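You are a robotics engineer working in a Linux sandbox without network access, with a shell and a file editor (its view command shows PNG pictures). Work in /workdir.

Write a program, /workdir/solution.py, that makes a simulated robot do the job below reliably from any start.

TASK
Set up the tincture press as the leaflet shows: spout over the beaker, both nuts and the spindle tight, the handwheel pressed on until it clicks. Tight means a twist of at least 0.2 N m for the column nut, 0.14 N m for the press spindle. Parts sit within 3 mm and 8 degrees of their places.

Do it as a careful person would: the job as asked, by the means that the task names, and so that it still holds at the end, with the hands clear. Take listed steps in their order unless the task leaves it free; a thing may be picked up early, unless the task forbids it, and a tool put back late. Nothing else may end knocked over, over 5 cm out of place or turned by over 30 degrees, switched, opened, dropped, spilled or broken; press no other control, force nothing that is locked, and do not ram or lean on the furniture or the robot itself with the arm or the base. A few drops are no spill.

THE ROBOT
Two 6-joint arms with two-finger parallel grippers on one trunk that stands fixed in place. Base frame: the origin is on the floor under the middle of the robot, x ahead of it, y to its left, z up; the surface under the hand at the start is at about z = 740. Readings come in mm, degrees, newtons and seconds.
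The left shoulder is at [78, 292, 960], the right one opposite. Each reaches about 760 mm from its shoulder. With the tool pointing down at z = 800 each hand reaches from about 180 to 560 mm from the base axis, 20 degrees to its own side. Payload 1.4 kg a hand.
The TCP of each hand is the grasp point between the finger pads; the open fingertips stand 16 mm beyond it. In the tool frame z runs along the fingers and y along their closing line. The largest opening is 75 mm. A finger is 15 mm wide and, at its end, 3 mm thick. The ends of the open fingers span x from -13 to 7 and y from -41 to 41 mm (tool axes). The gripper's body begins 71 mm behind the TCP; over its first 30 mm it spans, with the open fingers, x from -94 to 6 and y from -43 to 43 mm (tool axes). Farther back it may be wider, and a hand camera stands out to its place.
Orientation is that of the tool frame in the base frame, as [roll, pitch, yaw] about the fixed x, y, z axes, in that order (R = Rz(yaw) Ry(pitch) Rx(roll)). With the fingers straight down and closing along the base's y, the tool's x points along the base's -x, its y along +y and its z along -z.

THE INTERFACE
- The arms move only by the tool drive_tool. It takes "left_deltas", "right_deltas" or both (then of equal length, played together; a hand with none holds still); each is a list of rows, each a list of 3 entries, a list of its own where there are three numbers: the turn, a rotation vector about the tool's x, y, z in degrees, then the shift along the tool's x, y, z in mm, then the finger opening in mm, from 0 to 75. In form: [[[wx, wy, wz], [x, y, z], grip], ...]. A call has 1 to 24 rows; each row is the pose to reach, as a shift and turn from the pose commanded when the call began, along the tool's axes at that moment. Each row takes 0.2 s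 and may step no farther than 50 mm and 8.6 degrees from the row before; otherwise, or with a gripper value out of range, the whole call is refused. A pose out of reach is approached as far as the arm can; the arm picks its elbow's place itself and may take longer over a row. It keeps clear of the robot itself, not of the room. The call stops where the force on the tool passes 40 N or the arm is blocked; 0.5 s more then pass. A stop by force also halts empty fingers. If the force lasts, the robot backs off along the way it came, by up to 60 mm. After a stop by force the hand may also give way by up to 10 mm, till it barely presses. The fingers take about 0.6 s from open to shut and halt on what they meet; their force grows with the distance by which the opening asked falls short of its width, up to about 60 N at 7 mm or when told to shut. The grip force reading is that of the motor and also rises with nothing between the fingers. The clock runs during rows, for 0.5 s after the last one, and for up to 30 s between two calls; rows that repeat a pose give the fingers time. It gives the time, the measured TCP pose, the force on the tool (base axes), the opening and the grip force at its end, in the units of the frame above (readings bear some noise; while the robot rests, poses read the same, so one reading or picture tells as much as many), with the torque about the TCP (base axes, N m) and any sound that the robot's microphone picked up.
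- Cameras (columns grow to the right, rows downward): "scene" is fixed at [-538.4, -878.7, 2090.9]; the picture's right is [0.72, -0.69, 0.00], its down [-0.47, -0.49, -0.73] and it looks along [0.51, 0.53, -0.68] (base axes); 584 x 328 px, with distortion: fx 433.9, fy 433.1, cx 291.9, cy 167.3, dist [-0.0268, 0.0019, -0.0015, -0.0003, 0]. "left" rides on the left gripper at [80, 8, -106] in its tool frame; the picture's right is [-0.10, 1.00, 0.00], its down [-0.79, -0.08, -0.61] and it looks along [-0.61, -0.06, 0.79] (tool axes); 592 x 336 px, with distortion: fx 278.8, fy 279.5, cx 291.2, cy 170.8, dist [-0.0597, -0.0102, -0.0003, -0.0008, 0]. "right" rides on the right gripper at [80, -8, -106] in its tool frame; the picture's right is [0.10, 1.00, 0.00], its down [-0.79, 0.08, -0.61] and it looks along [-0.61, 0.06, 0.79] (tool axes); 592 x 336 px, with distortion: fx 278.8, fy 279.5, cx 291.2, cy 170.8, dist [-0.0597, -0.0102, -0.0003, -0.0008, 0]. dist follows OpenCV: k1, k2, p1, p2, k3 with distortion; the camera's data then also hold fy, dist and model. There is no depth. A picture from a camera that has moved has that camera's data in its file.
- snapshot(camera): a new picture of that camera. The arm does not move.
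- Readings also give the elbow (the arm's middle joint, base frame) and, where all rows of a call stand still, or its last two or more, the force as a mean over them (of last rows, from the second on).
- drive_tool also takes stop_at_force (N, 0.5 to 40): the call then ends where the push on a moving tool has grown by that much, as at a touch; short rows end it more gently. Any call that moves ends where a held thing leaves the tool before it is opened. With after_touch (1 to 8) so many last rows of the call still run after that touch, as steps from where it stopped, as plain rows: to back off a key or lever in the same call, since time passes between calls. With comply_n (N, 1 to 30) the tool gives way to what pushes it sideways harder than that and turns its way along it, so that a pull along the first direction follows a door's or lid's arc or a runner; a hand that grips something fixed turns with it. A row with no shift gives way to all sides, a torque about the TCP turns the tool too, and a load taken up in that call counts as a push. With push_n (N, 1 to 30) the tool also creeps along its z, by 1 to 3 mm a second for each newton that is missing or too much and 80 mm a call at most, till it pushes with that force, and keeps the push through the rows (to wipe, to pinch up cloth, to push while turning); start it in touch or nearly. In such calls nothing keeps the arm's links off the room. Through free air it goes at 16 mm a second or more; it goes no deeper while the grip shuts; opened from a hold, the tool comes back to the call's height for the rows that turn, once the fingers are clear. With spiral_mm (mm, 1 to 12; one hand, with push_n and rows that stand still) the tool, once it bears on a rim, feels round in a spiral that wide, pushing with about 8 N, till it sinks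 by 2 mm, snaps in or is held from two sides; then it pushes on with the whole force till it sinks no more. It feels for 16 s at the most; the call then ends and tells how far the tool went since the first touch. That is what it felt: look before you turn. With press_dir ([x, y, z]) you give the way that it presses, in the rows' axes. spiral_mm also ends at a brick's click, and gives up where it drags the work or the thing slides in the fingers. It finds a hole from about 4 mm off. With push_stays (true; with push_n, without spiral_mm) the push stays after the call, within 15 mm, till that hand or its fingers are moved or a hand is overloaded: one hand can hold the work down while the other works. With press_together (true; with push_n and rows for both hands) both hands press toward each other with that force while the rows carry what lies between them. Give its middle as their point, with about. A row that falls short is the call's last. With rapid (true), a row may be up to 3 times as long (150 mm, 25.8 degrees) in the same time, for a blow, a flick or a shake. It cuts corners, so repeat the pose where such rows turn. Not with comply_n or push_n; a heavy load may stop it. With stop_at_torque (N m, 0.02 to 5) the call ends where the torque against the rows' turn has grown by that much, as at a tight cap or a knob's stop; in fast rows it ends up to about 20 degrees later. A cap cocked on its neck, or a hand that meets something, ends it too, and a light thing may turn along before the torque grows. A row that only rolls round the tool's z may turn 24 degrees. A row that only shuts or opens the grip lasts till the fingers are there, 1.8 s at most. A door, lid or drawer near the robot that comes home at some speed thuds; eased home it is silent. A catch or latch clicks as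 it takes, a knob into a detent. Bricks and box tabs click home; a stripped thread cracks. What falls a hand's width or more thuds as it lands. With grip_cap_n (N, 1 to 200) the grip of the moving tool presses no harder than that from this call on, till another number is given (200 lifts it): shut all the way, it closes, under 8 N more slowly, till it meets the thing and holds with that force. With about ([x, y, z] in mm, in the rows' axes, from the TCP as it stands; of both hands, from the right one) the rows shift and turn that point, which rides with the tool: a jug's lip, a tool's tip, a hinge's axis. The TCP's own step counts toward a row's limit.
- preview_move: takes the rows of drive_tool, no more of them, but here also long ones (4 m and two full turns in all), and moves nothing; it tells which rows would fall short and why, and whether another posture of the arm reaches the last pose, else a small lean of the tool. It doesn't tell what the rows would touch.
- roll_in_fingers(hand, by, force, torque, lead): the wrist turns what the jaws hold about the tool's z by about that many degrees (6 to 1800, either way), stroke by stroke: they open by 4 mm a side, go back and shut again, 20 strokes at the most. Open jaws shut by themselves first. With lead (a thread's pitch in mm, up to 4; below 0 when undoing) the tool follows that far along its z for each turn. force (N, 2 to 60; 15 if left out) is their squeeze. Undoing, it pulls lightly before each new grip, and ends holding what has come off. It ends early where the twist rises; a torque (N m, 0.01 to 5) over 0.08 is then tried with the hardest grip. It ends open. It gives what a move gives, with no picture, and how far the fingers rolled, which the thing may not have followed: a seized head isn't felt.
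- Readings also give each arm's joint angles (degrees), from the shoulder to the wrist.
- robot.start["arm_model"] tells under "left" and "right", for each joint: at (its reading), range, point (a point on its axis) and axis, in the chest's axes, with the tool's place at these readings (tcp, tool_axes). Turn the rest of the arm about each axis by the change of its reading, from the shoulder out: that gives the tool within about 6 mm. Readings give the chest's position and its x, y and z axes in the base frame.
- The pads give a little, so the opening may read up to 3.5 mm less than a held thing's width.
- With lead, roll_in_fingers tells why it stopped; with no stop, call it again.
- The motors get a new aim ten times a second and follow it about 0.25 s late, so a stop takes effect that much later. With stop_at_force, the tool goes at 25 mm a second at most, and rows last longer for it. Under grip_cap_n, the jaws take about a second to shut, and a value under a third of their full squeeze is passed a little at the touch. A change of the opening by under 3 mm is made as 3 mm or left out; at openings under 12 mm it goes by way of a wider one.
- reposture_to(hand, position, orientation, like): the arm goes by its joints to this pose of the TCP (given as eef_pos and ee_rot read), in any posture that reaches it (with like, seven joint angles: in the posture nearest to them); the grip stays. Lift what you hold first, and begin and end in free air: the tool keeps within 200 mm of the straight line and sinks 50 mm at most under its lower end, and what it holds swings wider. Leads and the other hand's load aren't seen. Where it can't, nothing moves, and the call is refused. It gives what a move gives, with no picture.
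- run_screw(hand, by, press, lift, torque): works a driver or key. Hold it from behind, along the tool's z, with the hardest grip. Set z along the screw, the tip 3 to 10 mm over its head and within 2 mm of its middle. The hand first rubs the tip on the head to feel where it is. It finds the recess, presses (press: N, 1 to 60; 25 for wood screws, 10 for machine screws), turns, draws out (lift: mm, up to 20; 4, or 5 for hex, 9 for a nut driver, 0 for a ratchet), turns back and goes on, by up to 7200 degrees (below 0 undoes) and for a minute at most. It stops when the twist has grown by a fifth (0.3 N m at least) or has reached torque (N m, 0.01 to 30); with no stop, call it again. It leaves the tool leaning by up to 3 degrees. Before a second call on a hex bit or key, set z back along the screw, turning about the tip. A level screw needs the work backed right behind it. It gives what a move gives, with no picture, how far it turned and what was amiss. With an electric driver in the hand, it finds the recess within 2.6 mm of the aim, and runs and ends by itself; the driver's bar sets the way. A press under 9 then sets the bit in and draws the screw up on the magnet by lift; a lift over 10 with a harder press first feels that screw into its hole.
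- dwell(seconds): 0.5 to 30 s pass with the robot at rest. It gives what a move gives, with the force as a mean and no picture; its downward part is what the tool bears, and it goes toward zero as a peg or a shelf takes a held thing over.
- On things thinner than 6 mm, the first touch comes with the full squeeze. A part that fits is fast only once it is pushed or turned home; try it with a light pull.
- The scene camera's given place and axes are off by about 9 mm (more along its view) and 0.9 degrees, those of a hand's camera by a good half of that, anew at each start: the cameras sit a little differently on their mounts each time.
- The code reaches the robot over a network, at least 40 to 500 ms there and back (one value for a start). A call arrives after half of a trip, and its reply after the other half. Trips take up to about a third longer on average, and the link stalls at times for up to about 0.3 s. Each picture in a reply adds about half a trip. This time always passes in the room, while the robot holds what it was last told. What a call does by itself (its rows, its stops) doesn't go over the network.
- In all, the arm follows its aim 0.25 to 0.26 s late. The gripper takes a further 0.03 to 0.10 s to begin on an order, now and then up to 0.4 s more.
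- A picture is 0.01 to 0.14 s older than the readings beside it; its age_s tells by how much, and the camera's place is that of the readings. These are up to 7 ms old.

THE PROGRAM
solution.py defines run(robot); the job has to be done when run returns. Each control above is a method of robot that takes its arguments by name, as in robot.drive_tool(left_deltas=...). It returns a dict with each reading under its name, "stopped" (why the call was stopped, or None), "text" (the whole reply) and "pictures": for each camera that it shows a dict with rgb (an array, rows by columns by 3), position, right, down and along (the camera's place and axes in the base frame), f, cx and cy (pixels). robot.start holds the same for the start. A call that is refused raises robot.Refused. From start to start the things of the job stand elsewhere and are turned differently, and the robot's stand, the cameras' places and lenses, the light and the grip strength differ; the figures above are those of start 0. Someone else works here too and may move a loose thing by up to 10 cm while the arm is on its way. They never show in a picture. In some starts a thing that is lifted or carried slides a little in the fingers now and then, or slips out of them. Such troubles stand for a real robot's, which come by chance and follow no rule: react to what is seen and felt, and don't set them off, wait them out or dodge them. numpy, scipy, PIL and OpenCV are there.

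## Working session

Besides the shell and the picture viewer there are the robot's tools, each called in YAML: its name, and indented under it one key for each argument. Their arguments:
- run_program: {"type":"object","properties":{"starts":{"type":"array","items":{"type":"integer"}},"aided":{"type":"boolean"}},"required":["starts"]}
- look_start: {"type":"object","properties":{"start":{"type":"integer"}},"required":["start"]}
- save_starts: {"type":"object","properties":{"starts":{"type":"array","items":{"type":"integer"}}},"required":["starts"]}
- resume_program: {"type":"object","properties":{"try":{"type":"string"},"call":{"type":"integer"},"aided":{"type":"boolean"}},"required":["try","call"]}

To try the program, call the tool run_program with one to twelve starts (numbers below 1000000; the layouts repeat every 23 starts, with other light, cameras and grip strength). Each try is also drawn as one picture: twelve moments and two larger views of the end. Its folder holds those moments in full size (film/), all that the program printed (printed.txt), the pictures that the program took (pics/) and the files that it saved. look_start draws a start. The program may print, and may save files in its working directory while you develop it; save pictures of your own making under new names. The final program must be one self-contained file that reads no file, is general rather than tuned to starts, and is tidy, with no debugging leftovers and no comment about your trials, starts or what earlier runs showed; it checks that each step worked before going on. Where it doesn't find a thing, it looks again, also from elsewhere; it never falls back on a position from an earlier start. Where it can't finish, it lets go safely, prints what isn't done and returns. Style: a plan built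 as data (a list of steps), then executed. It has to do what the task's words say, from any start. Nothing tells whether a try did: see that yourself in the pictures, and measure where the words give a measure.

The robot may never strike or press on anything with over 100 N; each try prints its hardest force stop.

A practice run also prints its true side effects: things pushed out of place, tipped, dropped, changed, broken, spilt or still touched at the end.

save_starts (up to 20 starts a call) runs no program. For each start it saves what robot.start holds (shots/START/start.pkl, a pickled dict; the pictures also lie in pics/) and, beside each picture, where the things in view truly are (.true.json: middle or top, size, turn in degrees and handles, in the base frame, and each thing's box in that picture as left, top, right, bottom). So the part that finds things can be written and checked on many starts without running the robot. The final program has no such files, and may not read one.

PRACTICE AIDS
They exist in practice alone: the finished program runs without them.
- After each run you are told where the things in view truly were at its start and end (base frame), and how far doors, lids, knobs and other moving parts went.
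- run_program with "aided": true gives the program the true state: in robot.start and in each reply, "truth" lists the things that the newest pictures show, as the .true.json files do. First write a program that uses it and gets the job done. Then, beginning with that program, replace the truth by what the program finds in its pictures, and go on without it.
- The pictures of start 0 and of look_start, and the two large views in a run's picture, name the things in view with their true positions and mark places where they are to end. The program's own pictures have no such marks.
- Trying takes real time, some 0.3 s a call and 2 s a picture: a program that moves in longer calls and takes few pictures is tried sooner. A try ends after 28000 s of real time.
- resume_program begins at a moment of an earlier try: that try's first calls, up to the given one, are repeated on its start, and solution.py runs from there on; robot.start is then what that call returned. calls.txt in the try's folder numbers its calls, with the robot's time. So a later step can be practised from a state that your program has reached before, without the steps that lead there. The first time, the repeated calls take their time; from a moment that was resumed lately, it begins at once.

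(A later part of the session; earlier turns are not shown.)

```bash
cd /workdir && cat src/g_finding.py src/h_worker.py
```

```text
# ---------------------------------------------------------------- finding the parts

# Brightness, red against green and yellow against blue, as logarithms and compared with the table.
TONES = {"block": (-0.8, 0.51, 0.51), "plate": (-0.7, -0.58, -0.99), "herb": (-1.0, -0.19, 0.3),
         "wheel": (-1.35, -0.04, -0.15), "piston": (0.15, -0.04, -0.11), "base": (-1.0, 0.33, 0.3),
         "rest": (-0.5, 0.22, 0.35), "pan": (-0.2, -0.06, -0.18), "bar": (0.25, -0.06, -0.18),
         "basket": (-0.85, -0.01, -0.02), "nut": (-0.45, 0.24, 0.95), "spindle": (-0.1, -0.06, -0.16),
         "beaker": (-0.05, -0.1, -0.15)}
LANDMARKS = ("block", "plate", "herb", "wheel", "piston", "rest")
# The yaws that a part's footprint tells apart, and the further turns that only its edges do.
YAWS = {"base": ((0, 30, 60, 90, 120, 150), span(180, 6)), "bar": (span(87, 6), (0, -3, 3)),
        "rest": (span(45, 15), (0, -7, 7)), "spindle": (span(85, 10), (0, -5, 5, 180, 175, 185)),
        "pan": ((0,), span(180, 10))}
CELL = 4.0
CELLS = grid(np.arange(130, 860, CELL), span(860, CELL)).reshape(-1, len(span(860, CELL)), 2)
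IN_REACH = np.min([norm(CELLS - shoulder(side)[:2]) for side in SIGN], 0) < 790


def lying(kind, x, y, yaw=0.0):
    """The pose of a part that lies on the table by itself."""
    flat = pose(rot_y(-83), [42, 0, 6.5]) if kind == "spindle" else pose()
    return on_table(x, y, yaw) @ flat


def from_above(view, height):
    """The picture's tones over the table's cells, as if all in it were at one height, and which cells it shows."""
    points = apply(inverse(view.camera()), np.dstack([CELLS, np.full(CELLS.shape[:2], TABLE + height)]))
    uv = view.project(points)
    tones = np.log(view.sample(uv) + 8) @ np.array([[1 / 3, 1, 0.5], [1 / 3, -1, 0.5], [1 / 3, 0, -1]], np.float32)
    return tones, view.shows(uv) & (points[..., 2] > 40) & (norm(points) < 800)


def table_tone(views):
    """The commonest tone where the table is bound to be."""
    middle = (np.abs(CELLS[..., 0] - 430) < 190) & (np.abs(CELLS[..., 1]) < 450)
    return np.median(np.vstack([tones[shown & middle] for tones, shown in (from_above(v, 0) for v in views)]), 0)


@functools.lru_cache(maxsize=None)
def footprint(kind, yaw):
    """Masks of the cells that a part covers, and of those just around it."""
    shape = SHAPES[kind]
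    steps = span(1.1 * shape.radius + 20, CELL)
    body = np.zeros((len(steps), len(steps)), np.uint8)
    for solid in shape.solids[:3 if kind == "spindle" else 1]:
        points = 0.85 * apply(lying(kind, 0, 0, yaw), np.vstack(solid.skin()))[:, 1::-1]
        cv2.fillConvexPoly(body, cv2.convexHull((16 * (points - steps[0]) / CELL).astype(np.int32)), 1, shift=4)
    apart = CELL * cv2.distanceTransform(1 - body, cv2.DIST_L2, 3) - 0.15 * shape.high[1]
    return [(mask / mask.sum()).astype(np.float32) for mask in (body, (apart > 5) & (apart < 18))]


def colour_fit(views, kind, yaws):
    """For each yaw and cell: how much it looks like a part of that colour with bare table around it."""
    tone = np.array(TONES[kind])
    height = 11 if kind == "spindle" else 0.6 * SHAPES[kind].solids[0].corners()[:, 2].max()
    layers = np.zeros((3, *CELLS.shape[:2]), np.float32)
    for view in views:
        tones, shown = from_above(view, height)
        shown = shown * (300 / np.maximum(norm(CELLS - view.camera()[:2, 3]), 300)) ** 2
        alike, bare, shaded = (np.exp(-0.5 * np.square((tones - view.arm.table_tone - mean) / spread).sum(-1))
                               for mean, spread in ((tone, [0.45, 0.035, 0.045] + np.abs(tone) * [0, 0.2, 0.22]),
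                                                    (0, (0.35, 0.04, 0.05)), (0, (0.7, 0.045, 0.06))))
        layers += shown * np.array([np.ones(bare.shape), np.maximum(alike - bare, 0), shaded])

    def share(layer, mask):
        return cv2.filter2D(layer / np.maximum(layers[0], 0.3), -1, mask) / np.maximum(
            cv2.filter2D(np.minimum(layers[0] / 0.3, 1), -1, mask), 0.7)

    return np.array([share(layers[1], body) * share(layers[2], around) ** 2
                     for body, around in (footprint(kind, yaw) for yaw in yaws)])


def edge_fit(views, thing, others):
    """How well a thing's outline meets edges at best when it is shifted over the table, and its pose there."""
    reach = 8 + 0.15 * thing.shape.radius + 0.3 * min(thing.shape.height, 70)
    shifts = grid(*[span(reach, max(reach / 9, 2))] * 2).astype(np.float32)
    total, count, T = 0.0, 0.0, thing.pose
    for view in views:
        points, directions, _ = view.outline(thing, others)
        if len(points) >= 14:
            every = 1 + len(points) // 90
            uv, normals, moves = view.linearise(inverse(view.camera()), apply(T, points[::every]),
                                                directions[::every] @ T[:3, :3].T)
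            weight = len(points) * norm(moves).mean() ** 2
            total += weight * view.edge_score(uv + np.tensordot(shifts, moves[:, :2], (1, 1)), normals, 2.0).mean(1)
            count += weight
    return (total.max() / count, shifted(T, np.r_[shifts[total.argmax()], 0])) if count else (0.0, T)


def sightings(views, kind, allowed, others=(), most=4):
    """Scores and poses of what may be a part of that kind among the allowed cells, the best first."""
    yaws, turns = YAWS.get(kind, ((0,), (0,)))
    maps = colour_fit(views, kind, yaws)
    colour, found = maps.max(0) * allowed, []
    floor = max(0.03, 0.3 * colour.max())
    while len(found) < most and colour.max() > floor:
        cell = best_of(-colour)
        yaw = yaws[maps[(slice(None), *cell)].argmax()]
        edges, T = max((edge_fit(views, Thing(kind, lying(kind, *CELLS[cell], yaw + turn)), others) for turn in turns),
                       key=lambda fit: fit[0])
        found.append((colour[cell] * (edges / 0.3) ** 2, T))
        colour[norm(CELLS - CELLS[cell]) < 15 + SHAPES[kind].radius] = 0
    return sorted(found, key=lambda entry: -entry[0])


def line_up(belief, views, kinds, together):
    """Learns the arms' errors roughly, from boldly coloured parts that several pictures show."""
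    seen = [(score, view, Thing(kind, T)) for kind in kinds for view in views
            for score, T in sightings([view], kind, IN_REACH, most=2) if score > 0.25]
    seen.sort(key=lambda entry: -entry[0])
    pixels = np.array([view.pixels(thing.middle) for _, view, thing in seen])
    marks = [next(k for k, (_, _, first) in enumerate(seen)
                  if first.kind == thing.kind and norm(first.middle - thing.middle) < together) for _, _, thing in seen]
    firsts, marks = np.unique(marks, return_inverse=True)
    places = np.array([seen[k][2].middle for k in firsts])
    arms = list(dict.fromkeys(view.arm for view in views))
    roots = [np.linalg.cholesky(offset_prior(arm.side)) for arm in arms]

    def misses(x):
        for arm, root, error in zip(arms, roots, x[:12].reshape(2, 6)):
            arm.offset = root @ error
        points = (places + np.c_[x[12:].reshape(-1, 2), np.zeros(len(places))])[marks]
        shown = {view: view.pixels(points) for view in views}
        return np.array([shown[view][k] for k, (_, view, _) in enumerate(seen)]) - pixels

    x = np.zeros(12 + 2 * len(places))
    for doubt in (40, 15, 5, 3):
        weights = 0.5 / np.hypot(1, norm(misses(x)) / doubt) ** 2
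        x = least_squares(lambda x: np.r_[(misses(x) * weights[:, None]).ravel(), x[:12], x[12:] / 200], x).x
    misses(x)
    for arm in arms:
        belief.reset(arm, 0.2 * offset_prior(arm.side))


def pick_out(belief, views, thing, allowed=IN_REACH):
    """Looks for a part among the allowed cells and, where its outline fits, puts it there."""
    others = [other for other in belief.things if other is not thing]
    for other in others:
        cells = apply(inverse(other.pose), np.c_[CELLS.reshape(-1, 2), np.full(IN_REACH.size, TABLE + 8)])
        if other.parent is None:
            allowed = allowed & (other.shape.solids[0].distance(cells) > 8).reshape(IN_REACH.shape)
    for score, T in sightings(views, thing.kind, allowed, others)[:2]:
        trial = Thing(thing.kind, T)
        belief.reset(trial, (5, 5, 0.03, 0.03, 0.03, 4) if thing.kind != "spindle" else (1, 4, 4, 4, 1, 1))
        nearest_first = sorted(views, key=lambda view: norm(view.camera()[:3, 3] - trial.middle))
        support = max(belief.match(view, trial, 0.5) for view in nearest_first) if score > 0.07 else 0
        if support >= 0.5:
            belief.forget(thing)
            belief.keys[belief.keys.index(trial)] = thing
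            thing.parent, thing.local, thing.support = None, trial.local, support
            belief.things[:] = others + [thing]
            return score
        belief.forget(trial)
    return 0.0


# ---------------------------------------------------------------- looking, fetching, seating

def turns_of(thing):
    return pose(rot_z(np.array(HANDLING[thing.kind].turns, float)))


def best_of(costs):
    return np.unravel_index(costs.argmin(), costs.shape)


class Worker:
    def __init__(self, robot):
        self.belief = Belief()
        self.things = self.belief.things
        self.room = Room(self.things)
        self.link = Link(robot)
        self.arms = [Arm(self.link, side, self.belief) for side in SIGN]
        self.arms[0].other, self.arms[1].other = self.arms[::-1]

    def see(self, arms, *wanted, guesses=None):
        """Takes pictures and updates the wanted things, then whatever else shows well."""
        self.views = [arm.look() for arm in arms]
        for thing in wanted:
            thing.support = 0.0
        for view in self.views:
            for thing in wanted:
                tried = guesses if thing is wanted[-1] and view is self.views[0] else None
                thing.support = max(thing.support, self.belief.match(view, thing, 0.4, tried))
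            for thing in self.things:
                if thing not in wanted and norm(thing.middle - view.camera()[:3, 3]) < 420:
                    self.belief.match(view, thing, 0.65)
        return all(thing.support >= 0.4 for thing in wanted)

    def travel(self, arm, goal, opening=None):
        """Takes the arm to a pose or a posture along a free path."""
        q = solve(arm.side, goal) if goal.ndim == 2 else goal
        path = self.room.route(arm, q, arm.opening if opening is None else max(opening, arm.opening))
        arm.droop = np.zeros(6)
        rows = arm.led(arm.pace(path - arm.offset - arm.stance.play))
        arm.run(rows + rows[-1:], opening)

    def park(self, arm):
        q = solve(arm.side, hand_pose(shoulder(arm.side) + [190, 70 * SIGN[arm.side], 70], 20 * SIGN[arm.side], 10))
        if norm(q - arm.joints) > 15:
            self.travel(arm, q)

    def places_of(self, thing):
        return thing.pose @ (np.eye(4)[None] if thing.kind == "spindle" else turns_of(thing))

    def pick(self, arm, thing, grip):
        handling = HANDLING[thing.kind]
        self.park(arm.other)
        self.travel(arm, backed_off(thing.pose @ grip, 70), min(75, handling.width + handling.gap))
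        self.belief.loosen(thing, 3 * ON_TABLE)
        if not self.see([arm], thing):
            raise Setback(f"the {thing.kind} is not where it was")
        arm.glide(backed_off(thing.pose @ grip, 22))
        self.see([arm], thing)
        arm.glide(thing.pose @ grip, speed=8)
        if norm(arm.pose[:3, 3] - (thing.pose @ grip)[:3, 3]) > 2:
            arm.settle(thing.pose @ grip)
        self.see([arm], thing)
        arm.jaws(0, 5, grip_cap_n=handling.force)
        if not -5 < arm.opening - handling.width < 3:
            raise Setback(f"the jaws missed the {thing.kind}")
        local = inverse(arm.pose) @ thing.pose
        local[1, 3] = inverse(grip)[1, 3]
        self.belief.put(thing, arm, local, (1.5, 1.5, 1, 2, 2, 2))
        arm.held = thing
        arm.glide(raised(arm.pose, 20), backed_off(raised(arm.pose, 20), 30), speed=15)
        swings = [inverse(arm.pose) @ turned(thing.pose, angle, arm.pose[:3, 3]) for angle in span(30, 5)]
        return self.see([arm], thing, guesses=swings if thing.kind == "pan" else None)

    def let_go(self, arm, parent, local, spread):
        thing, handling = arm.held, HANDLING[arm.held.kind]
        arm.jaws(min(75, handling.width + handling.release), 3)
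        self.belief.put(thing, parent, local, spread)
        arm.held = None
        arm.glide(backed_off(arm.pose, 30), speed=10)

    def set_down(self, arm, place):
        thing = arm.held
        self.travel(arm, raised(place @ inverse(thing.local), 30))
        self.see([arm], thing)
        arm.settle(raised(place @ inverse(thing.local), -1), speed=8)
        T = thing.pose
        self.let_go(arm, None, pose(place[:3, :3], [*T[:2, 3], place[2, 3]]), 3 * ON_TABLE)
        self.see([arm], thing)

    def free_spots(self, thing):
        """Places on the table, known to be there, with room around them."""
        others = [t for t in self.things if t is not thing]
        hull = cv2.convexHull(np.array([t.position[:2] for t in self.things], np.float32))
        spots = np.array([[x, y, TABLE + 5] for x, y in grid(np.arange(260.0, 620, 30), span(600, 30))
                          if cv2.pointPolygonTest(hull, (x, y), True) > -5])
        gap = np.min([t.shape.distance(apply(inverse(t.pose), spots)) for t in others], 0)
        gap -= norm(np.maximum(thing.shape.high, -thing.shape.low)[:2]) if thing.kind != "spindle" else 60
        far = np.max([norm(spots[:, :2] - shoulder(side)[:2]) for side in SIGN], 0)
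        order = np.argsort(np.maximum(far, 430) - 4 * np.minimum(gap, 50))
        return [spots[k] for k in order if gap[k] > 8][:6]

    def fetch(self, thing, seats, rise):
        """Gets the thing into a hand that can seat it, by way of a free spot on the table where need be."""
        handling = HANDLING[thing.kind]
        grips = handling.grips
        for _ in range(3):
            places = self.places_of(thing)
            take = np.array([self.room.table_costs(arm.side, thing, places, grips) for arm in self.arms])
            give = np.array([self.room.seat_costs(arm.side, thing, seats, grips, rise).min(0) for arm in self.arms])
            costs, via = take + give[:, None], None
            if costs.min() > take.min() + give.min() + 1.5 or np.isinf(costs.min()):
                for x, y, _ in self.free_spots(thing):
                    stops = on_table(x, y, np.arange(0, 360, 20.0)) @ handling.resting
                    there = np.array([self.room.table_costs(arm.side, thing, stops, grips) for arm in self.arms])
                    onward = there + (there + give[:, None]).min((0, 2))[:, None] + 1.5
                    if len(handling.turns) > 2 and thing.kind != "spindle":
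                        onward = there + (there + give[:, None]).min() + 1.5
                    total = take + onward.min(1)[:, None]
                    if total.min() < costs.min():
                        a, _, g = best_of(total)
                        costs, via = total, stops[onward[a, :, g].argmin()]
            if np.isinf(costs.min()):
                raise Setback(f"no way to take the {thing.kind}")
            a, k, g = best_of(costs)
            arm, grip = self.arms[a], inverse(thing.pose) @ places[k] @ grips[g]
            self.pick(arm, thing, grip)
            if via is None:
                return arm
            self.set_down(arm, via @ inverse(grip @ inverse(grips[g])))
        raise Setback(f"could not bring the {thing.kind} within reach")
```

```bash
cd /workdir && cat dev/exp.py dev/x7.py
```

```text
import pickle,traceback,time
np.set_printoptions(precision=1,suppress=True,linewidth=200)
KIND={'press base':'base','small beaker':'beaker','drip pan':'pan','drain plate':'plate','press basket':'basket','herb bundle':'herb','press piston':'piston','pressure block':'block','crossbar':'bar','column nut':'nut','press spindle':'spindle','handwheel':'wheel','screw rest':'rest'}
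OUT=open('notes.txt','w')
def note(*a): print(*a,file=OUT,flush=True)
class W: cls=Worker;k=0;tag='';w=None
class Spy:
    def __init__(s,r): s.r=r;s.start=r.start;s.Refused=r.Refused;s.n=0;s.truth={};s.t=0;s.last=[];s.rep=r.start;s.see(r.start)
    def see(s,rep):
        tr=rep.get('truth') or []
        if isinstance(tr,dict):tr=tr.get('things',[])
        s.last=[t for t in tr if t['name'] in KIND] or s.last
        for t in tr:
            if t['name'] in KIND:s.truth[(t['name'],tuple(t['centre'][:2]))]=t
    def __getattr__(s,name):
        def f(**k):
            rep=getattr(s.r,name)(**k);s.n+=1;s.see(rep);s.t=rep.get('time_s',s.t)
            if name!='snapshot':s.rep=rep
            extra=[l for l in rep['text'].split('\n') if l and not l.startswith(('left','right','time_s','chest'))]
            if extra and name!='snapshot':note('  #',s.n,name,' | '.join(extra)[:400])
            return rep
        return f
def true_things(tr):
    o=[]
    for t in tr:
        k=KIND[t['name']];x,y,z=t['centre'];yaw=t['yaw'];T=on_table(x,y,yaw)
        if k=='pan':T=T@pose(p=[0,11.6,0])
        if k=='spindle':T=pose(rot_z(yaw)@rot_y(-83),[x,y,751])@pose(rot_z(180),[0,0,-42.5])
        o.append(Thing(k,T))
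    return o
def align(V,things):
    for a in {v.arm for v in V}:
        q0=np.array([0.,16,82,82,90,0]);B=np.linalg.inv(twists(a.side,q0,forward(a.side,q0)[:3,3]))
        G=grid([0],span(3,3),[0],span(4.5,.9),span(3.6,.9),span(9,1))@B.T;sc=np.zeros(len(G))
        for v in V:
            d=[(t.pose,*v.outline(t,things)) for t in things if v.arm is a]
            if not sum(len(x[1]) for x in d):continue
            P=np.vstack([apply(x[0],x[1]) for x in d]);D=np.vstack([x[2]@x[0][:3,:3].T for x in d]);k=1+len(P)//80;P=P[::k];D=D[::k];uv,n,m=v.linearise(inverse(v.camera()),P,D)
            pts,ax,_=chain(a.side,v.stance.true_joints());Jp=-np.radians(np.cross(ax[None],P[:,None]-pts[None]));Ju=np.einsum('nji,nik->njk',Jp,m)
            sc+=k*v.edge_score(uv+np.einsum('sj,njk->snk',G,Ju),n,2.5).sum(1)
        a.offset=a.offset+G[sc.argmax()]
def overlay(v,things,S=2,gam=.7):
    im=cv2.resize((255*(v.rgb/255.)**gam).astype(np.uint8),None,fx=S,fy=S,interpolation=cv2.INTER_CUBIC)
    for t in things:
        P,D,w=v.outline(t,things)
        if not len(P):continue
        T=t.pose;uv,n,m=v.linearise(inverse(v.camera()),apply(T,P),D@T[:3,:3].T);d,c=v.find_edges(uv,n,w,2)
        for p,ok in zip(uv,(c>.2)&(np.abs(d)<1.2)):cv2.circle(im,tuple(((p+.5)*S-.5).round().astype(int).tolist()),1,(0,255,0) if ok else (255,0,0),-1)
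    return im[::-1,::-1]
def keyname(k):
    w=W.w
    return None if k is None else ('t',w.things.index(k)) if isinstance(k,Thing) else ('a',k.side) if isinstance(k,Arm) else ('s',k.arm.side) if isinstance(k,Stance) else ('m',[a.side for a in w.arms if a.mount is k][0])
def keep(tag,views):
    w=W.w;n=W.r.n
    for v in views:cv2.imwrite(f'o{n:03d}_{tag}_{v.arm.side[0]}.jpg',overlay(v,w.things)[...,::-1])
    pickle.dump(dict(tag=tag,n=n,cams=[(v.arm.side,v.camera(),v.stance.joints) for v in views],arms={a.side:(a.offset,a.mount.local,a.nominal,a.stance.joints,a.stance.play,a.stance.opening,a.aim,a.grip,a.droop,keyname(a.held)) for a in w.arms},things=[(t.kind,t.local,keyname(t.parent),t.pose) for t in w.things],keys=[keyname(k) for k in w.belief.keys],P=w.belief.P,beyond=w.room.beyond.astype(np.float16),truth=W.r.last),open(f's{n:03d}.pkl','wb'))
def tell(t):
    c=t.middle if t.kind!='pan' else apply(t.pose,[0,-11.6,11]);tr=sorted([x for x in W.r.last if KIND[x['name']]==t.kind],key=lambda x:norm(x['centre']-c))
    return f'{t.kind} s{t.support:.2f} '+(f"err{c-tr[0]['centre']} t{tilt_of(t.pose):.1f}/{tr[0]['tilt']}" if tr else '')
_see=Worker.see
def see(self,arms,*wanted,**k):
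    r=_see(self,arms,*wanted,**k);keep(W.tag or 'see',self.views);note('see #',W.r.n,W.tag,arms[0].side[0],*[tell(t) for t in wanted]);return r
Worker.see=see
def setup(robot):
    W.r=r=Spy(robot);W.w=w=W.cls(r);L,R=w.arms;V=[]
    for a in w.arms:
        p=a.pose[:3,3];p[2]=max(p[2],995);a.regain(solve(a.side,hand_pose(p,0,8 if p[2]<1010 else 15)))
    for pair in (((337,460,-30,0),(337,-140,-30,0)),((380,300,-35,3),(380,-380,-60,8)),((260,330,10,0),(280,-340,0,0)),((337,140,25,0),(337,-460,30,0))):
        drive({a:(a.pace(np.array([a.aim,q]))+[q],None) for a,(x,y,yaw,pit) in zip(w.arms,pair) for q in [solve(a.side,hand_pose([x,y,1000],yaw,pit))]})
        V+=[L.look(),R.look()]
    for a in w.arms:a.mount.local=find_mount([v for v in V if v.arm is a],a.nominal)
    for i,v in enumerate(V):v.cover_robot(V[i^1].stance)
    for t in true_things(r.truth.values()):w.belief.put(t,None,t.local,2*ON_TABLE)
    align(V,w.things);B=w.belief
    for v in V[:-2]:B.reset(v.stance,PLAY)
    for a in w.arms:B.reset(a,.1*offset_prior(a.side))
    for rep in range(2):
        for t in sorted(w.things,key=lambda t:-t.shape.radius):t.support=max([B.match(v,t,.5) for v in V])
    for v in V[:-2]:B.forget(v.stance)
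    for a in w.arms:B.P[B.block(a),B.block(a)]+=.3*offset_prior(a.side)*0+np.eye(6)*.1
    w.room.mark_free();note('offsets',L.offset,R.offset,*[tell(t) for t in w.things]);keep('survey',V[-2:])
    return w
def restore(robot,path):
    d=pickle.load(open(path,'rb'));W.r=r=Spy(robot);r.n=d['n'];W.w=w=W.cls.__new__(W.cls);w.belief=B=Belief();w.things=B.things;w.room=Room(w.things);w.room.beyond=d['beyond'].astype(np.float32);w.link=Link(r);w.arms=[];K={None:None}
    w.things+=[Thing(k,l) for k,l,o,_ in d['things']]
    for i,t in enumerate(w.things):K['t',i]=t
    for h in SIGN:
        a=Arm.__new__(Arm);a.robot=w.link;a.side=h;a.belief=B;a.offset,m,a.nominal,j,play,op,a.aim,a.grip,a.droop,held=d['arms'][h];a.mount=Mount(m);a.stance=Stance(a,j,op,play);a.held=K[held];w.arms.append(a);K['a',h]=a;K['s',h]=a.stance;K['m',h]=a.mount
    w.arms[0].other,w.arms[1].other=w.arms[::-1]
    for t,x in zip(w.things,d['things']):t.parent=K[x[2]]
    B.keys=[K[k] for k in d['keys']];B.P=d['P'];return w
def get(k,i=0): return [t for t in W.w.things if t.kind==k][i]
def st(a,tag,T=None):
    rep=W.r.rep;note(' ',tag,'#',W.r.n,'t',W.r.t,a.side[0],'at',a.pose[:3,3],'' if T is None else f'err {a.pose[:3,3]-T[:3,3]}','defl',a.aim+a.sag-a.joints,'W',a.wrench(a.pose[:3,3]).round(2).tolist(),'open',a.stance.opening,rep[a.side+'_grasp_force'])
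def guard(f):
    def run(robot):
        try:f(robot)
        except Exception:note(traceback.format_exc());print('EXC')
    return run
_drive=drive;LOG=open('drives.pkl','wb')
def drive(moves,**k):
    pre={a:(a.joints,a.aim) for a in moves}
    try:return _drive(moves,**k)
    finally:
        for a in moves:pickle.dump(dict(n=W.r.n,side=a.side,before=pre[a],rows=np.array(moves[a][0]),after=a.joints,held=a.held and a.held.kind,by=traceback.extract_stack()[-3].name),LOG);LOG.flush()
import os
@dataclass
class Seat:
    on: str
    at: tuple
    height: float
    entry: float
    slack: float = 1.1
    drop: float = 0.0
    holes: tuple = (0.0,)
    sink: float = 4.0
SEATS=dict(beaker=Seat('base',BEAKER_RING,20,4),pan=Seat('base',PEDESTAL,62,6),plate=Seat('pan',(0,0),65,21,1.6),basket=Seat('plate',(0,0),65,12),herb=Seat('basket',(0,0),75,60,2.5,29),
  piston=Seat('basket',(0,0),123,12),block=Seat('piston',(0,0),148,5),bar=Seat('base',PEDESTAL,178.5,26.5,holes=(-72,72),sink=6),nut=Seat('base',COLUMNS[0],196.3,8.7),spindle=Seat('bar',(0,0),170,30.5),wheel=Seat('spindle',(0,0),243,12))
def tr(t):
    c=sorted([x for x in W.r.last if KIND[x['name']]==t.kind],key=lambda x:norm(x['centre']-t.middle))
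    return (c[0]['centre'][2]-740,c[0]['yaw'],c[0]['tilt']) if c else None
def rel(t,S):
    D=inverse(S)@t.pose;return D[:3,3],rotvec(D[:3,:3])
def fmt(t,S):
    p,r=rel(t,S);return f'rel {p} {r[:2]} s{t.support:.2f} {tr(t)}'
def place(seat,yaw=0,h=0):
    on=get(seat.on);p=apply(on.pose,np.r_[seat.at,on.shape.height if seat.on!='base' else 0]);return pose(rot_z(yaw_of(get('base').pose)+yaw),[p[0],p[1],TABLE+seat.height+h])
def look(w,eyes,t,seat,slip=0):
    if slip and isinstance(t.parent,Arm):w.belief.let_slip(t,slip)
    return w.see(eyes,*dict.fromkeys([get('base'),get(seat.on),t]))
def watch(w,arm,seat):
    o=arm.other;q=w.room.vantage(o,apply(place(seat),grid(seat.holes,[0],seat.entry+np.array([-12,-4,4,12,20.]))))
    if q is None:note('no vantage');return [arm]
    w.travel(o,q,0);return [arm,o]
def enter(w,arm,t,seat,yaw,observe,check=True):
    S=lambda h=0:place(seat,yaw,h);goal=lambda h:S(h)@inverse(t.local);entry=seat.entry
    w.travel(arm,goal(entry+16));eyes=watch(w,arm,seat) if observe else [arm];look(w,eyes,t,seat,1)
    note(' #',W.r.n,'hover',fmt(t,S()),'pitch',round(180-tilt_of(arm.pose)),'reach',round(norm(t.position[:2]-shoulder(arm.side)[:2])))
    for trial in range(3):
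        for k in range(4):
            arc=twists(arm.side,arm.stance.true_joints(),t.position)[:3,1]
            e=arm.settle(forward(arm.side,solve(arm.side,goal(entry))+np.array([0,5/arc[2],0,0,0,0])),speed=8);look(w,eyes,t,seat,.3)
            pts=np.outer(seat.holes,[1,0,0.]);off=apply(t.pose,pts)-apply(S(entry),pts);up=off[:,2].mean();err=norm((off-arc*up/arc[2])[:,:2]).max()
            note(' #',W.r.n,'settle',f'{np.abs(e).max():.1f} err {err:.1f}',fmt(t,S()))
            if err<seat.slack+.2*k:break
        q=arm.aim.copy();q[1]=arm.joints[1]-(up+4)/arc[2]-arm.sag[1]+STICTION[1]*arm.friction[1]+.3
        arm.run(list(np.linspace(arm.aim,q,6)[1:])+[q]);look(w,eyes,t,seat,.5);note(' #',W.r.n,'touch',fmt(t,S()),'lag',(arm.aim+arm.sag-arm.joints))
        to=max(entry-seat.sink,0) if seat.holes[0] or not check else seat.drop
        arm.push(goal(to),t.position,0 if seat.drop else 4);look(w,eyes,t,seat,1);note(' #',W.r.n,'press',fmt(t,S()),'lag',(arm.aim+arm.sag-arm.joints))
        if rel(t,S())[0][2]<to+3 or not check:return eyes
        arm.glide(goal(entry+8),speed=8)
        if len(eyes)==1:eyes=watch(w,arm,seat)
        look(w,eyes,t,seat,1)
    raise Setback('not in')
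def take(w,t,seat):
    for k in range(3):
        try:
            arm=w.fetch(t,place(seat,0,seat.drop)@turns_of(t),seat.entry+14-seat.drop);note('  in hand',t.local[:3,3],'open',arm.opening,tr(t),f's{t.support:.2f}');return arm
        except Setback as e:
            note('SETBACK',e)
            if not ('not where' in str(e) or 'missed' in str(e)) or k==2:raise
            for a in w.arms:
                if a.pose[2,3]<900:a.jaws(min(75,HANDLING[t.kind].width+HANDLING[t.kind].gap),3);a.glide(backed_off(a.pose,60));w.see([a])
            refind(w,t)
def refind(w,t):
    c=[x for x in true_things(W.r.last) if x.kind==t.kind and not any(o is not t and o.kind==t.kind and norm(o.position-x.position)<20 for o in w.things)]
    if c:note('moved',t.kind,c[0].middle-t.middle);w.belief.put(t,None,c[0].local,2*ON_TABLE)
def best_turn(w,arm,t,seat):
    c=w.room.seat_costs(arm.side,t,place(seat,0,seat.drop)@turns_of(t),inverse(t.local)[None],seat.entry+14-seat.drop)[:,0];note('  cost',c.min().round(1));return HANDLING[t.kind].turns[c.argmin()]
def release(w,arm,t,seat,yaw,eyes):
    base=get('base');arm.relax();T=raised(t.pose,-seat.drop);w.let_go(arm,base,inverse(base.pose)@T,(2,2,2,2,2,2));look(w,eyes,t,seat);note(' #',W.r.n,'placed',fmt(t,place(seat,yaw)))
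    p,r=rel(t,place(seat,yaw));z=tr(t)
    if z and (abs(z[0]-seat.height-t.shape.middle[2])>(6 if t.kind in('block','wheel') else 2.5) or z[2]>4):raise Setback('badly placed')
    w.belief.put(t,base,inverse(base.pose)@pose(rot_z(yaw_of(t.pose)),place(seat)[:3,3]),(1,1,.5,.3,.3,2));look(w,eyes,t,seat)
def do_simple(w,k,observe=False):
    t=get(k);W.tag=k;seat=SEATS[k];arm=take(w,t,seat);yaw=best_turn(w,arm,t,seat);eyes=enter(w,arm,t,seat,yaw,observe)
    if k=='bar':
        for n in range(4):
            arm.push(place(seat,yaw)@inverse(t.local),t.position,3+2*n);look(w,eyes,t,seat,1);note(' #',W.r.n,'down',fmt(t,place(seat,yaw)))
            if rel(t,place(seat,yaw))[0][2]<2:break
    release(w,arm,t,seat,yaw,eyes)
def sweeps(w,arm,t,T,grips,opening,rise=0):
    H=(T@turns_of(t))[:,None]@grips;c=w.room.costs(arm.side,[(H,opening),(raised(H,-8),opening)][:1],[t]);e=w.room.costs(arm.side,[(x,opening) for x in (raised(H,rise),backed_off(H,15),backed_off(H,32))],[t])
    if np.isinf((c+e).min()):raise Setback('no sweep')
    ok=c<c.min()+3;n=np.cumprod([np.roll(ok,k,0) for k in range(19)],0).sum(0);i,g=best_of(c+e-n)
    return g,(i-n[i,g]+1)*7.5,i*7.5
def stroke(arm,T,grip,a,b,F,turn=7):
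    rows=arm.line([T@pose(rot_z(x))@grip for x in np.linspace(a,b,13)[1:]],shift=35,turn=turn);axis=T[:3,3]+grip[2,3]*UP
    J=[twists(arm.side,q+arm.offset,axis) for q in rows]
    rows=[q+np.degrees(j[:3]).T@(0,0,-F)/1000/STIFFNESS for q,j in zip(arm.led(rows),J)];return rows+rows[-1:]
def screw(w,arm,t,seat,hi,lo,limit,force,eyes):
    base=get('base');h=HANDLING[t.kind];grip=inverse(t.local);z=rel(t,place(seat))[0][2];S=lambda:place(seat,0,z);total=0;tight=0
    if len(eyes)>1:w.park(arm.other)
    for k in range(limit):
        arm.run(stroke(arm,S(),grip,hi,lo,4 if k<3 else 1.5));axis=S()[:3,3]+grip[2,3]*UP
        lag=rotvec(arm.pose[:3,:3]@(S()@pose(rot_z(lo))@grip)[:3,:3].T)[2];tq=W.r.rep[arm.side+'_torque'];total+=hi-lo;zh=(arm.pose@inverse(grip))[2,3]-place(seat)[2,3];jl=arm.aim+arm.sag-arm.joints
        if k==0:
            look(w,[arm],t,seat,1);note(' #',W.r.n,'first',fmt(t,place(seat)));z=rel(t,place(seat))[0][2];z0=arm.pose[2,3]
            arm.push(arm.pose,t.position,-4);look(w,[arm],t,seat,1);note(' #',W.r.n,'pull rose',round(arm.pose[2,3]-z0,1),fmt(t,place(seat)))
            if arm.pose[2,3]-z0>4:
                note('NOT ENGAGED');arm.settle(place(seat,lo,seat.entry+5)@inverse(t.local));look(w,[arm],t,seat,1);arm.push(place(seat,lo,z-1)@inverse(t.local),t.position,3)
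                look(w,[arm],t,seat,1);note(' #',W.r.n,'again',fmt(t,place(seat)))
            arm.relax()
        arm.run([arm.joints-arm.sag]*4,[0,0,h.width+12,h.width+12]);w.belief.put(t,base,inverse(base.pose)@S(),(.5,.5,2,1.5,1.5,1));arm.held=None
        if k==0:
            old,back=grip,(lo,hi);grips=pinch(3,6,np.arange(0,91,10.)) if t.kind=='nut' else pinch(59,7,np.arange(0,91,10.))
            g,lo,hi=sweeps(w,arm,t,raised(S(),-6 if t.kind=='nut' else -12),grips,h.width+12);grip=grips[g];note('   regrip pitch',g*10,lo,hi)
            arm.run(stroke(arm,S(),old,*back,0,8));arm.glide(backed_off(arm.pose,30),speed=10);w.travel(arm,backed_off(S()@pose(rot_z(hi))@grip,30));look(w,[arm],t,seat);arm.glide(S()@pose(rot_z(hi))@grip,speed=10)
        else:arm.run(stroke(arm,S(),grip,lo,hi,0,8))
        look(w,[arm],t,seat);z=rel(t,place(seat))[0][2]
        note(f' #{W.r.n} stroke {k} total {total:.0f} lag {lag:.1f} Tz {tq[2]}',jl,f'zh {zh:.1f}',fmt(t,place(seat)));tight+=lag>2.2 and k>0
        if z>seat.entry+3 or tr(t) and tr(t)[2]>12 or tr(t) and tr(t)[0]<150:raise Setback('off')
        if k<2 or tight>1 or norm(arm.pose[:3,3]-(S()@pose(rot_z(hi))@grip)[:3,3])>3:arm.settle(S()@pose(rot_z(hi))@grip)
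        if tight>1:break
        arm.jaws(0,3,grip_cap_n=force)
        if abs(arm.opening-h.width)>4:raise Setback(f'open {arm.opening}')
    return grip,S(),hi
def wind(w,arm,t,S,torques):
    arm.jaws(0,4,grip_cap_n=60);axis=S[:3,3]+[0,0,arm.pose[2,3]-S[2,3]]
    for tq in torques:
        for rep in range(2):
            y0=arm.pose;q=arm.joints+arm.strain(axis,torque=(0,0,-tq));arm.run(list(np.linspace(arm.aim,q-arm.sag,3)[1:])+arm.shaken(q,1.2,6))
            note(' #',W.r.n,'wind',tq,'turned',rotvec(arm.pose[:3,:3]@y0[:3,:3].T),'Tz',arm.wrench(axis)[5].round(2),W.r.rep[arm.side+'_torque'])
        w.see([arm]);note('   ',tr(t))
    arm.relax();arm.jaws(HANDLING[t.kind].width+12,3);arm.glide(backed_off(arm.pose,30),speed=10)
def do_thread(w,t,seat,n,force,torques,observe=True):
    W.tag=t.kind;arm=take(w,t,seat)
    _,lo,hi=sweeps(w,arm,t,place(seat,0,seat.entry),inverse(t.local)[None],HANDLING[t.kind].width+12,18);note('  sweep',lo,hi)
    eyes=enter(w,arm,t,seat,hi,observe,False)
    if t.kind=='spindle':
        arm.push(place(seat,hi,10)@inverse(t.local),t.position,3);look(w,eyes,t,seat,1);note(' #',W.r.n,'down',fmt(t,place(seat)))
    grip,S,hi=screw(w,arm,t,seat,hi,lo,n,force,eyes);wind(w,arm,t,S,torques)
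def do_wheel(w):
    t=get('wheel');W.tag='wheel';seat=SEATS['wheel'];seat.height=get('spindle').position[2]-740+73
    arm=take(w,t,seat);yaw=best_turn(w,arm,t,seat);eyes=enter(w,arm,t,seat,yaw,True,False);goal=lambda:place(seat,yaw,max(0,rel(t,place(seat))[0][2]-2))@inverse(t.local)
    for f in (7,11,15,20,25,30):
        q=arm.joints_for(goal())+arm.strain(t.position,(0,0,-f));txt=arm.run(list(np.linspace(arm.aim,q,6)[1:])+arm.shaken(q,1.2,6));look(w,eyes,t,seat,1);note(' #',W.r.n,'press',f,fmt(t,place(seat,yaw)),W.r.rep[arm.side+'_ft_force'])
        if 'click' in txt:break
    release(w,arm,t,seat,yaw,eyes)
def attempt(w,f,*a,**k):
    try:f(w,*a,**k);note('DONE',W.tag,W.r.t);return True
    except Setback as e:
        note('FAILED',W.tag,e,W.r.t)
        for arm in w.arms:
            try:
                if arm.held:
                    t=arm.held;arm.glide(raised(arm.pose,35),speed=8);w.set_down(arm,on_table(*w.free_spots(t)[0][:2],yaw_of(t.pose))@HANDLING[t.kind].resting)
                elif norm(arm.pose[:2,3]-get('base').position[:2])<130:arm.jaws(min(75,arm.opening+14),3);arm.glide(backed_off(arm.pose,40))
            except Setback as e:note('   recover',e)
        if any(a.held for a in w.arms):raise
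@guard
def run(robot):
    w=setup(robot);base=get('base');mode=int(robot.start['pictures']['scene']['rgb'].sum())%2;note('mode',mode,{k:v for k,v in os.environ.items() if 'THREAD' in k})
    if mode:all(attempt(w,do_simple,k) for k in 'beaker pan plate basket herb piston block'.split())
    if not attempt(w,do_simple,'bar',True):return
    nuts=sorted([x for x in w.things if x.kind=='nut'],key=lambda x:x.position[0]);cols=sorted(COLUMNS,key=lambda c:apply(base.pose,np.r_[c,0])[0])
    for i in range(2-mode):attempt(w,do_thread,nuts[i],Seat('base',cols[i],196.3,8.7),22,(20,12)[i],(.3,.45,.6,.8,1.1) if i else (.3,.45))
    if attempt(w,do_thread,get('spindle'),SEATS['spindle'],32,15,(.25,.4)):attempt(w,do_wheel)
```

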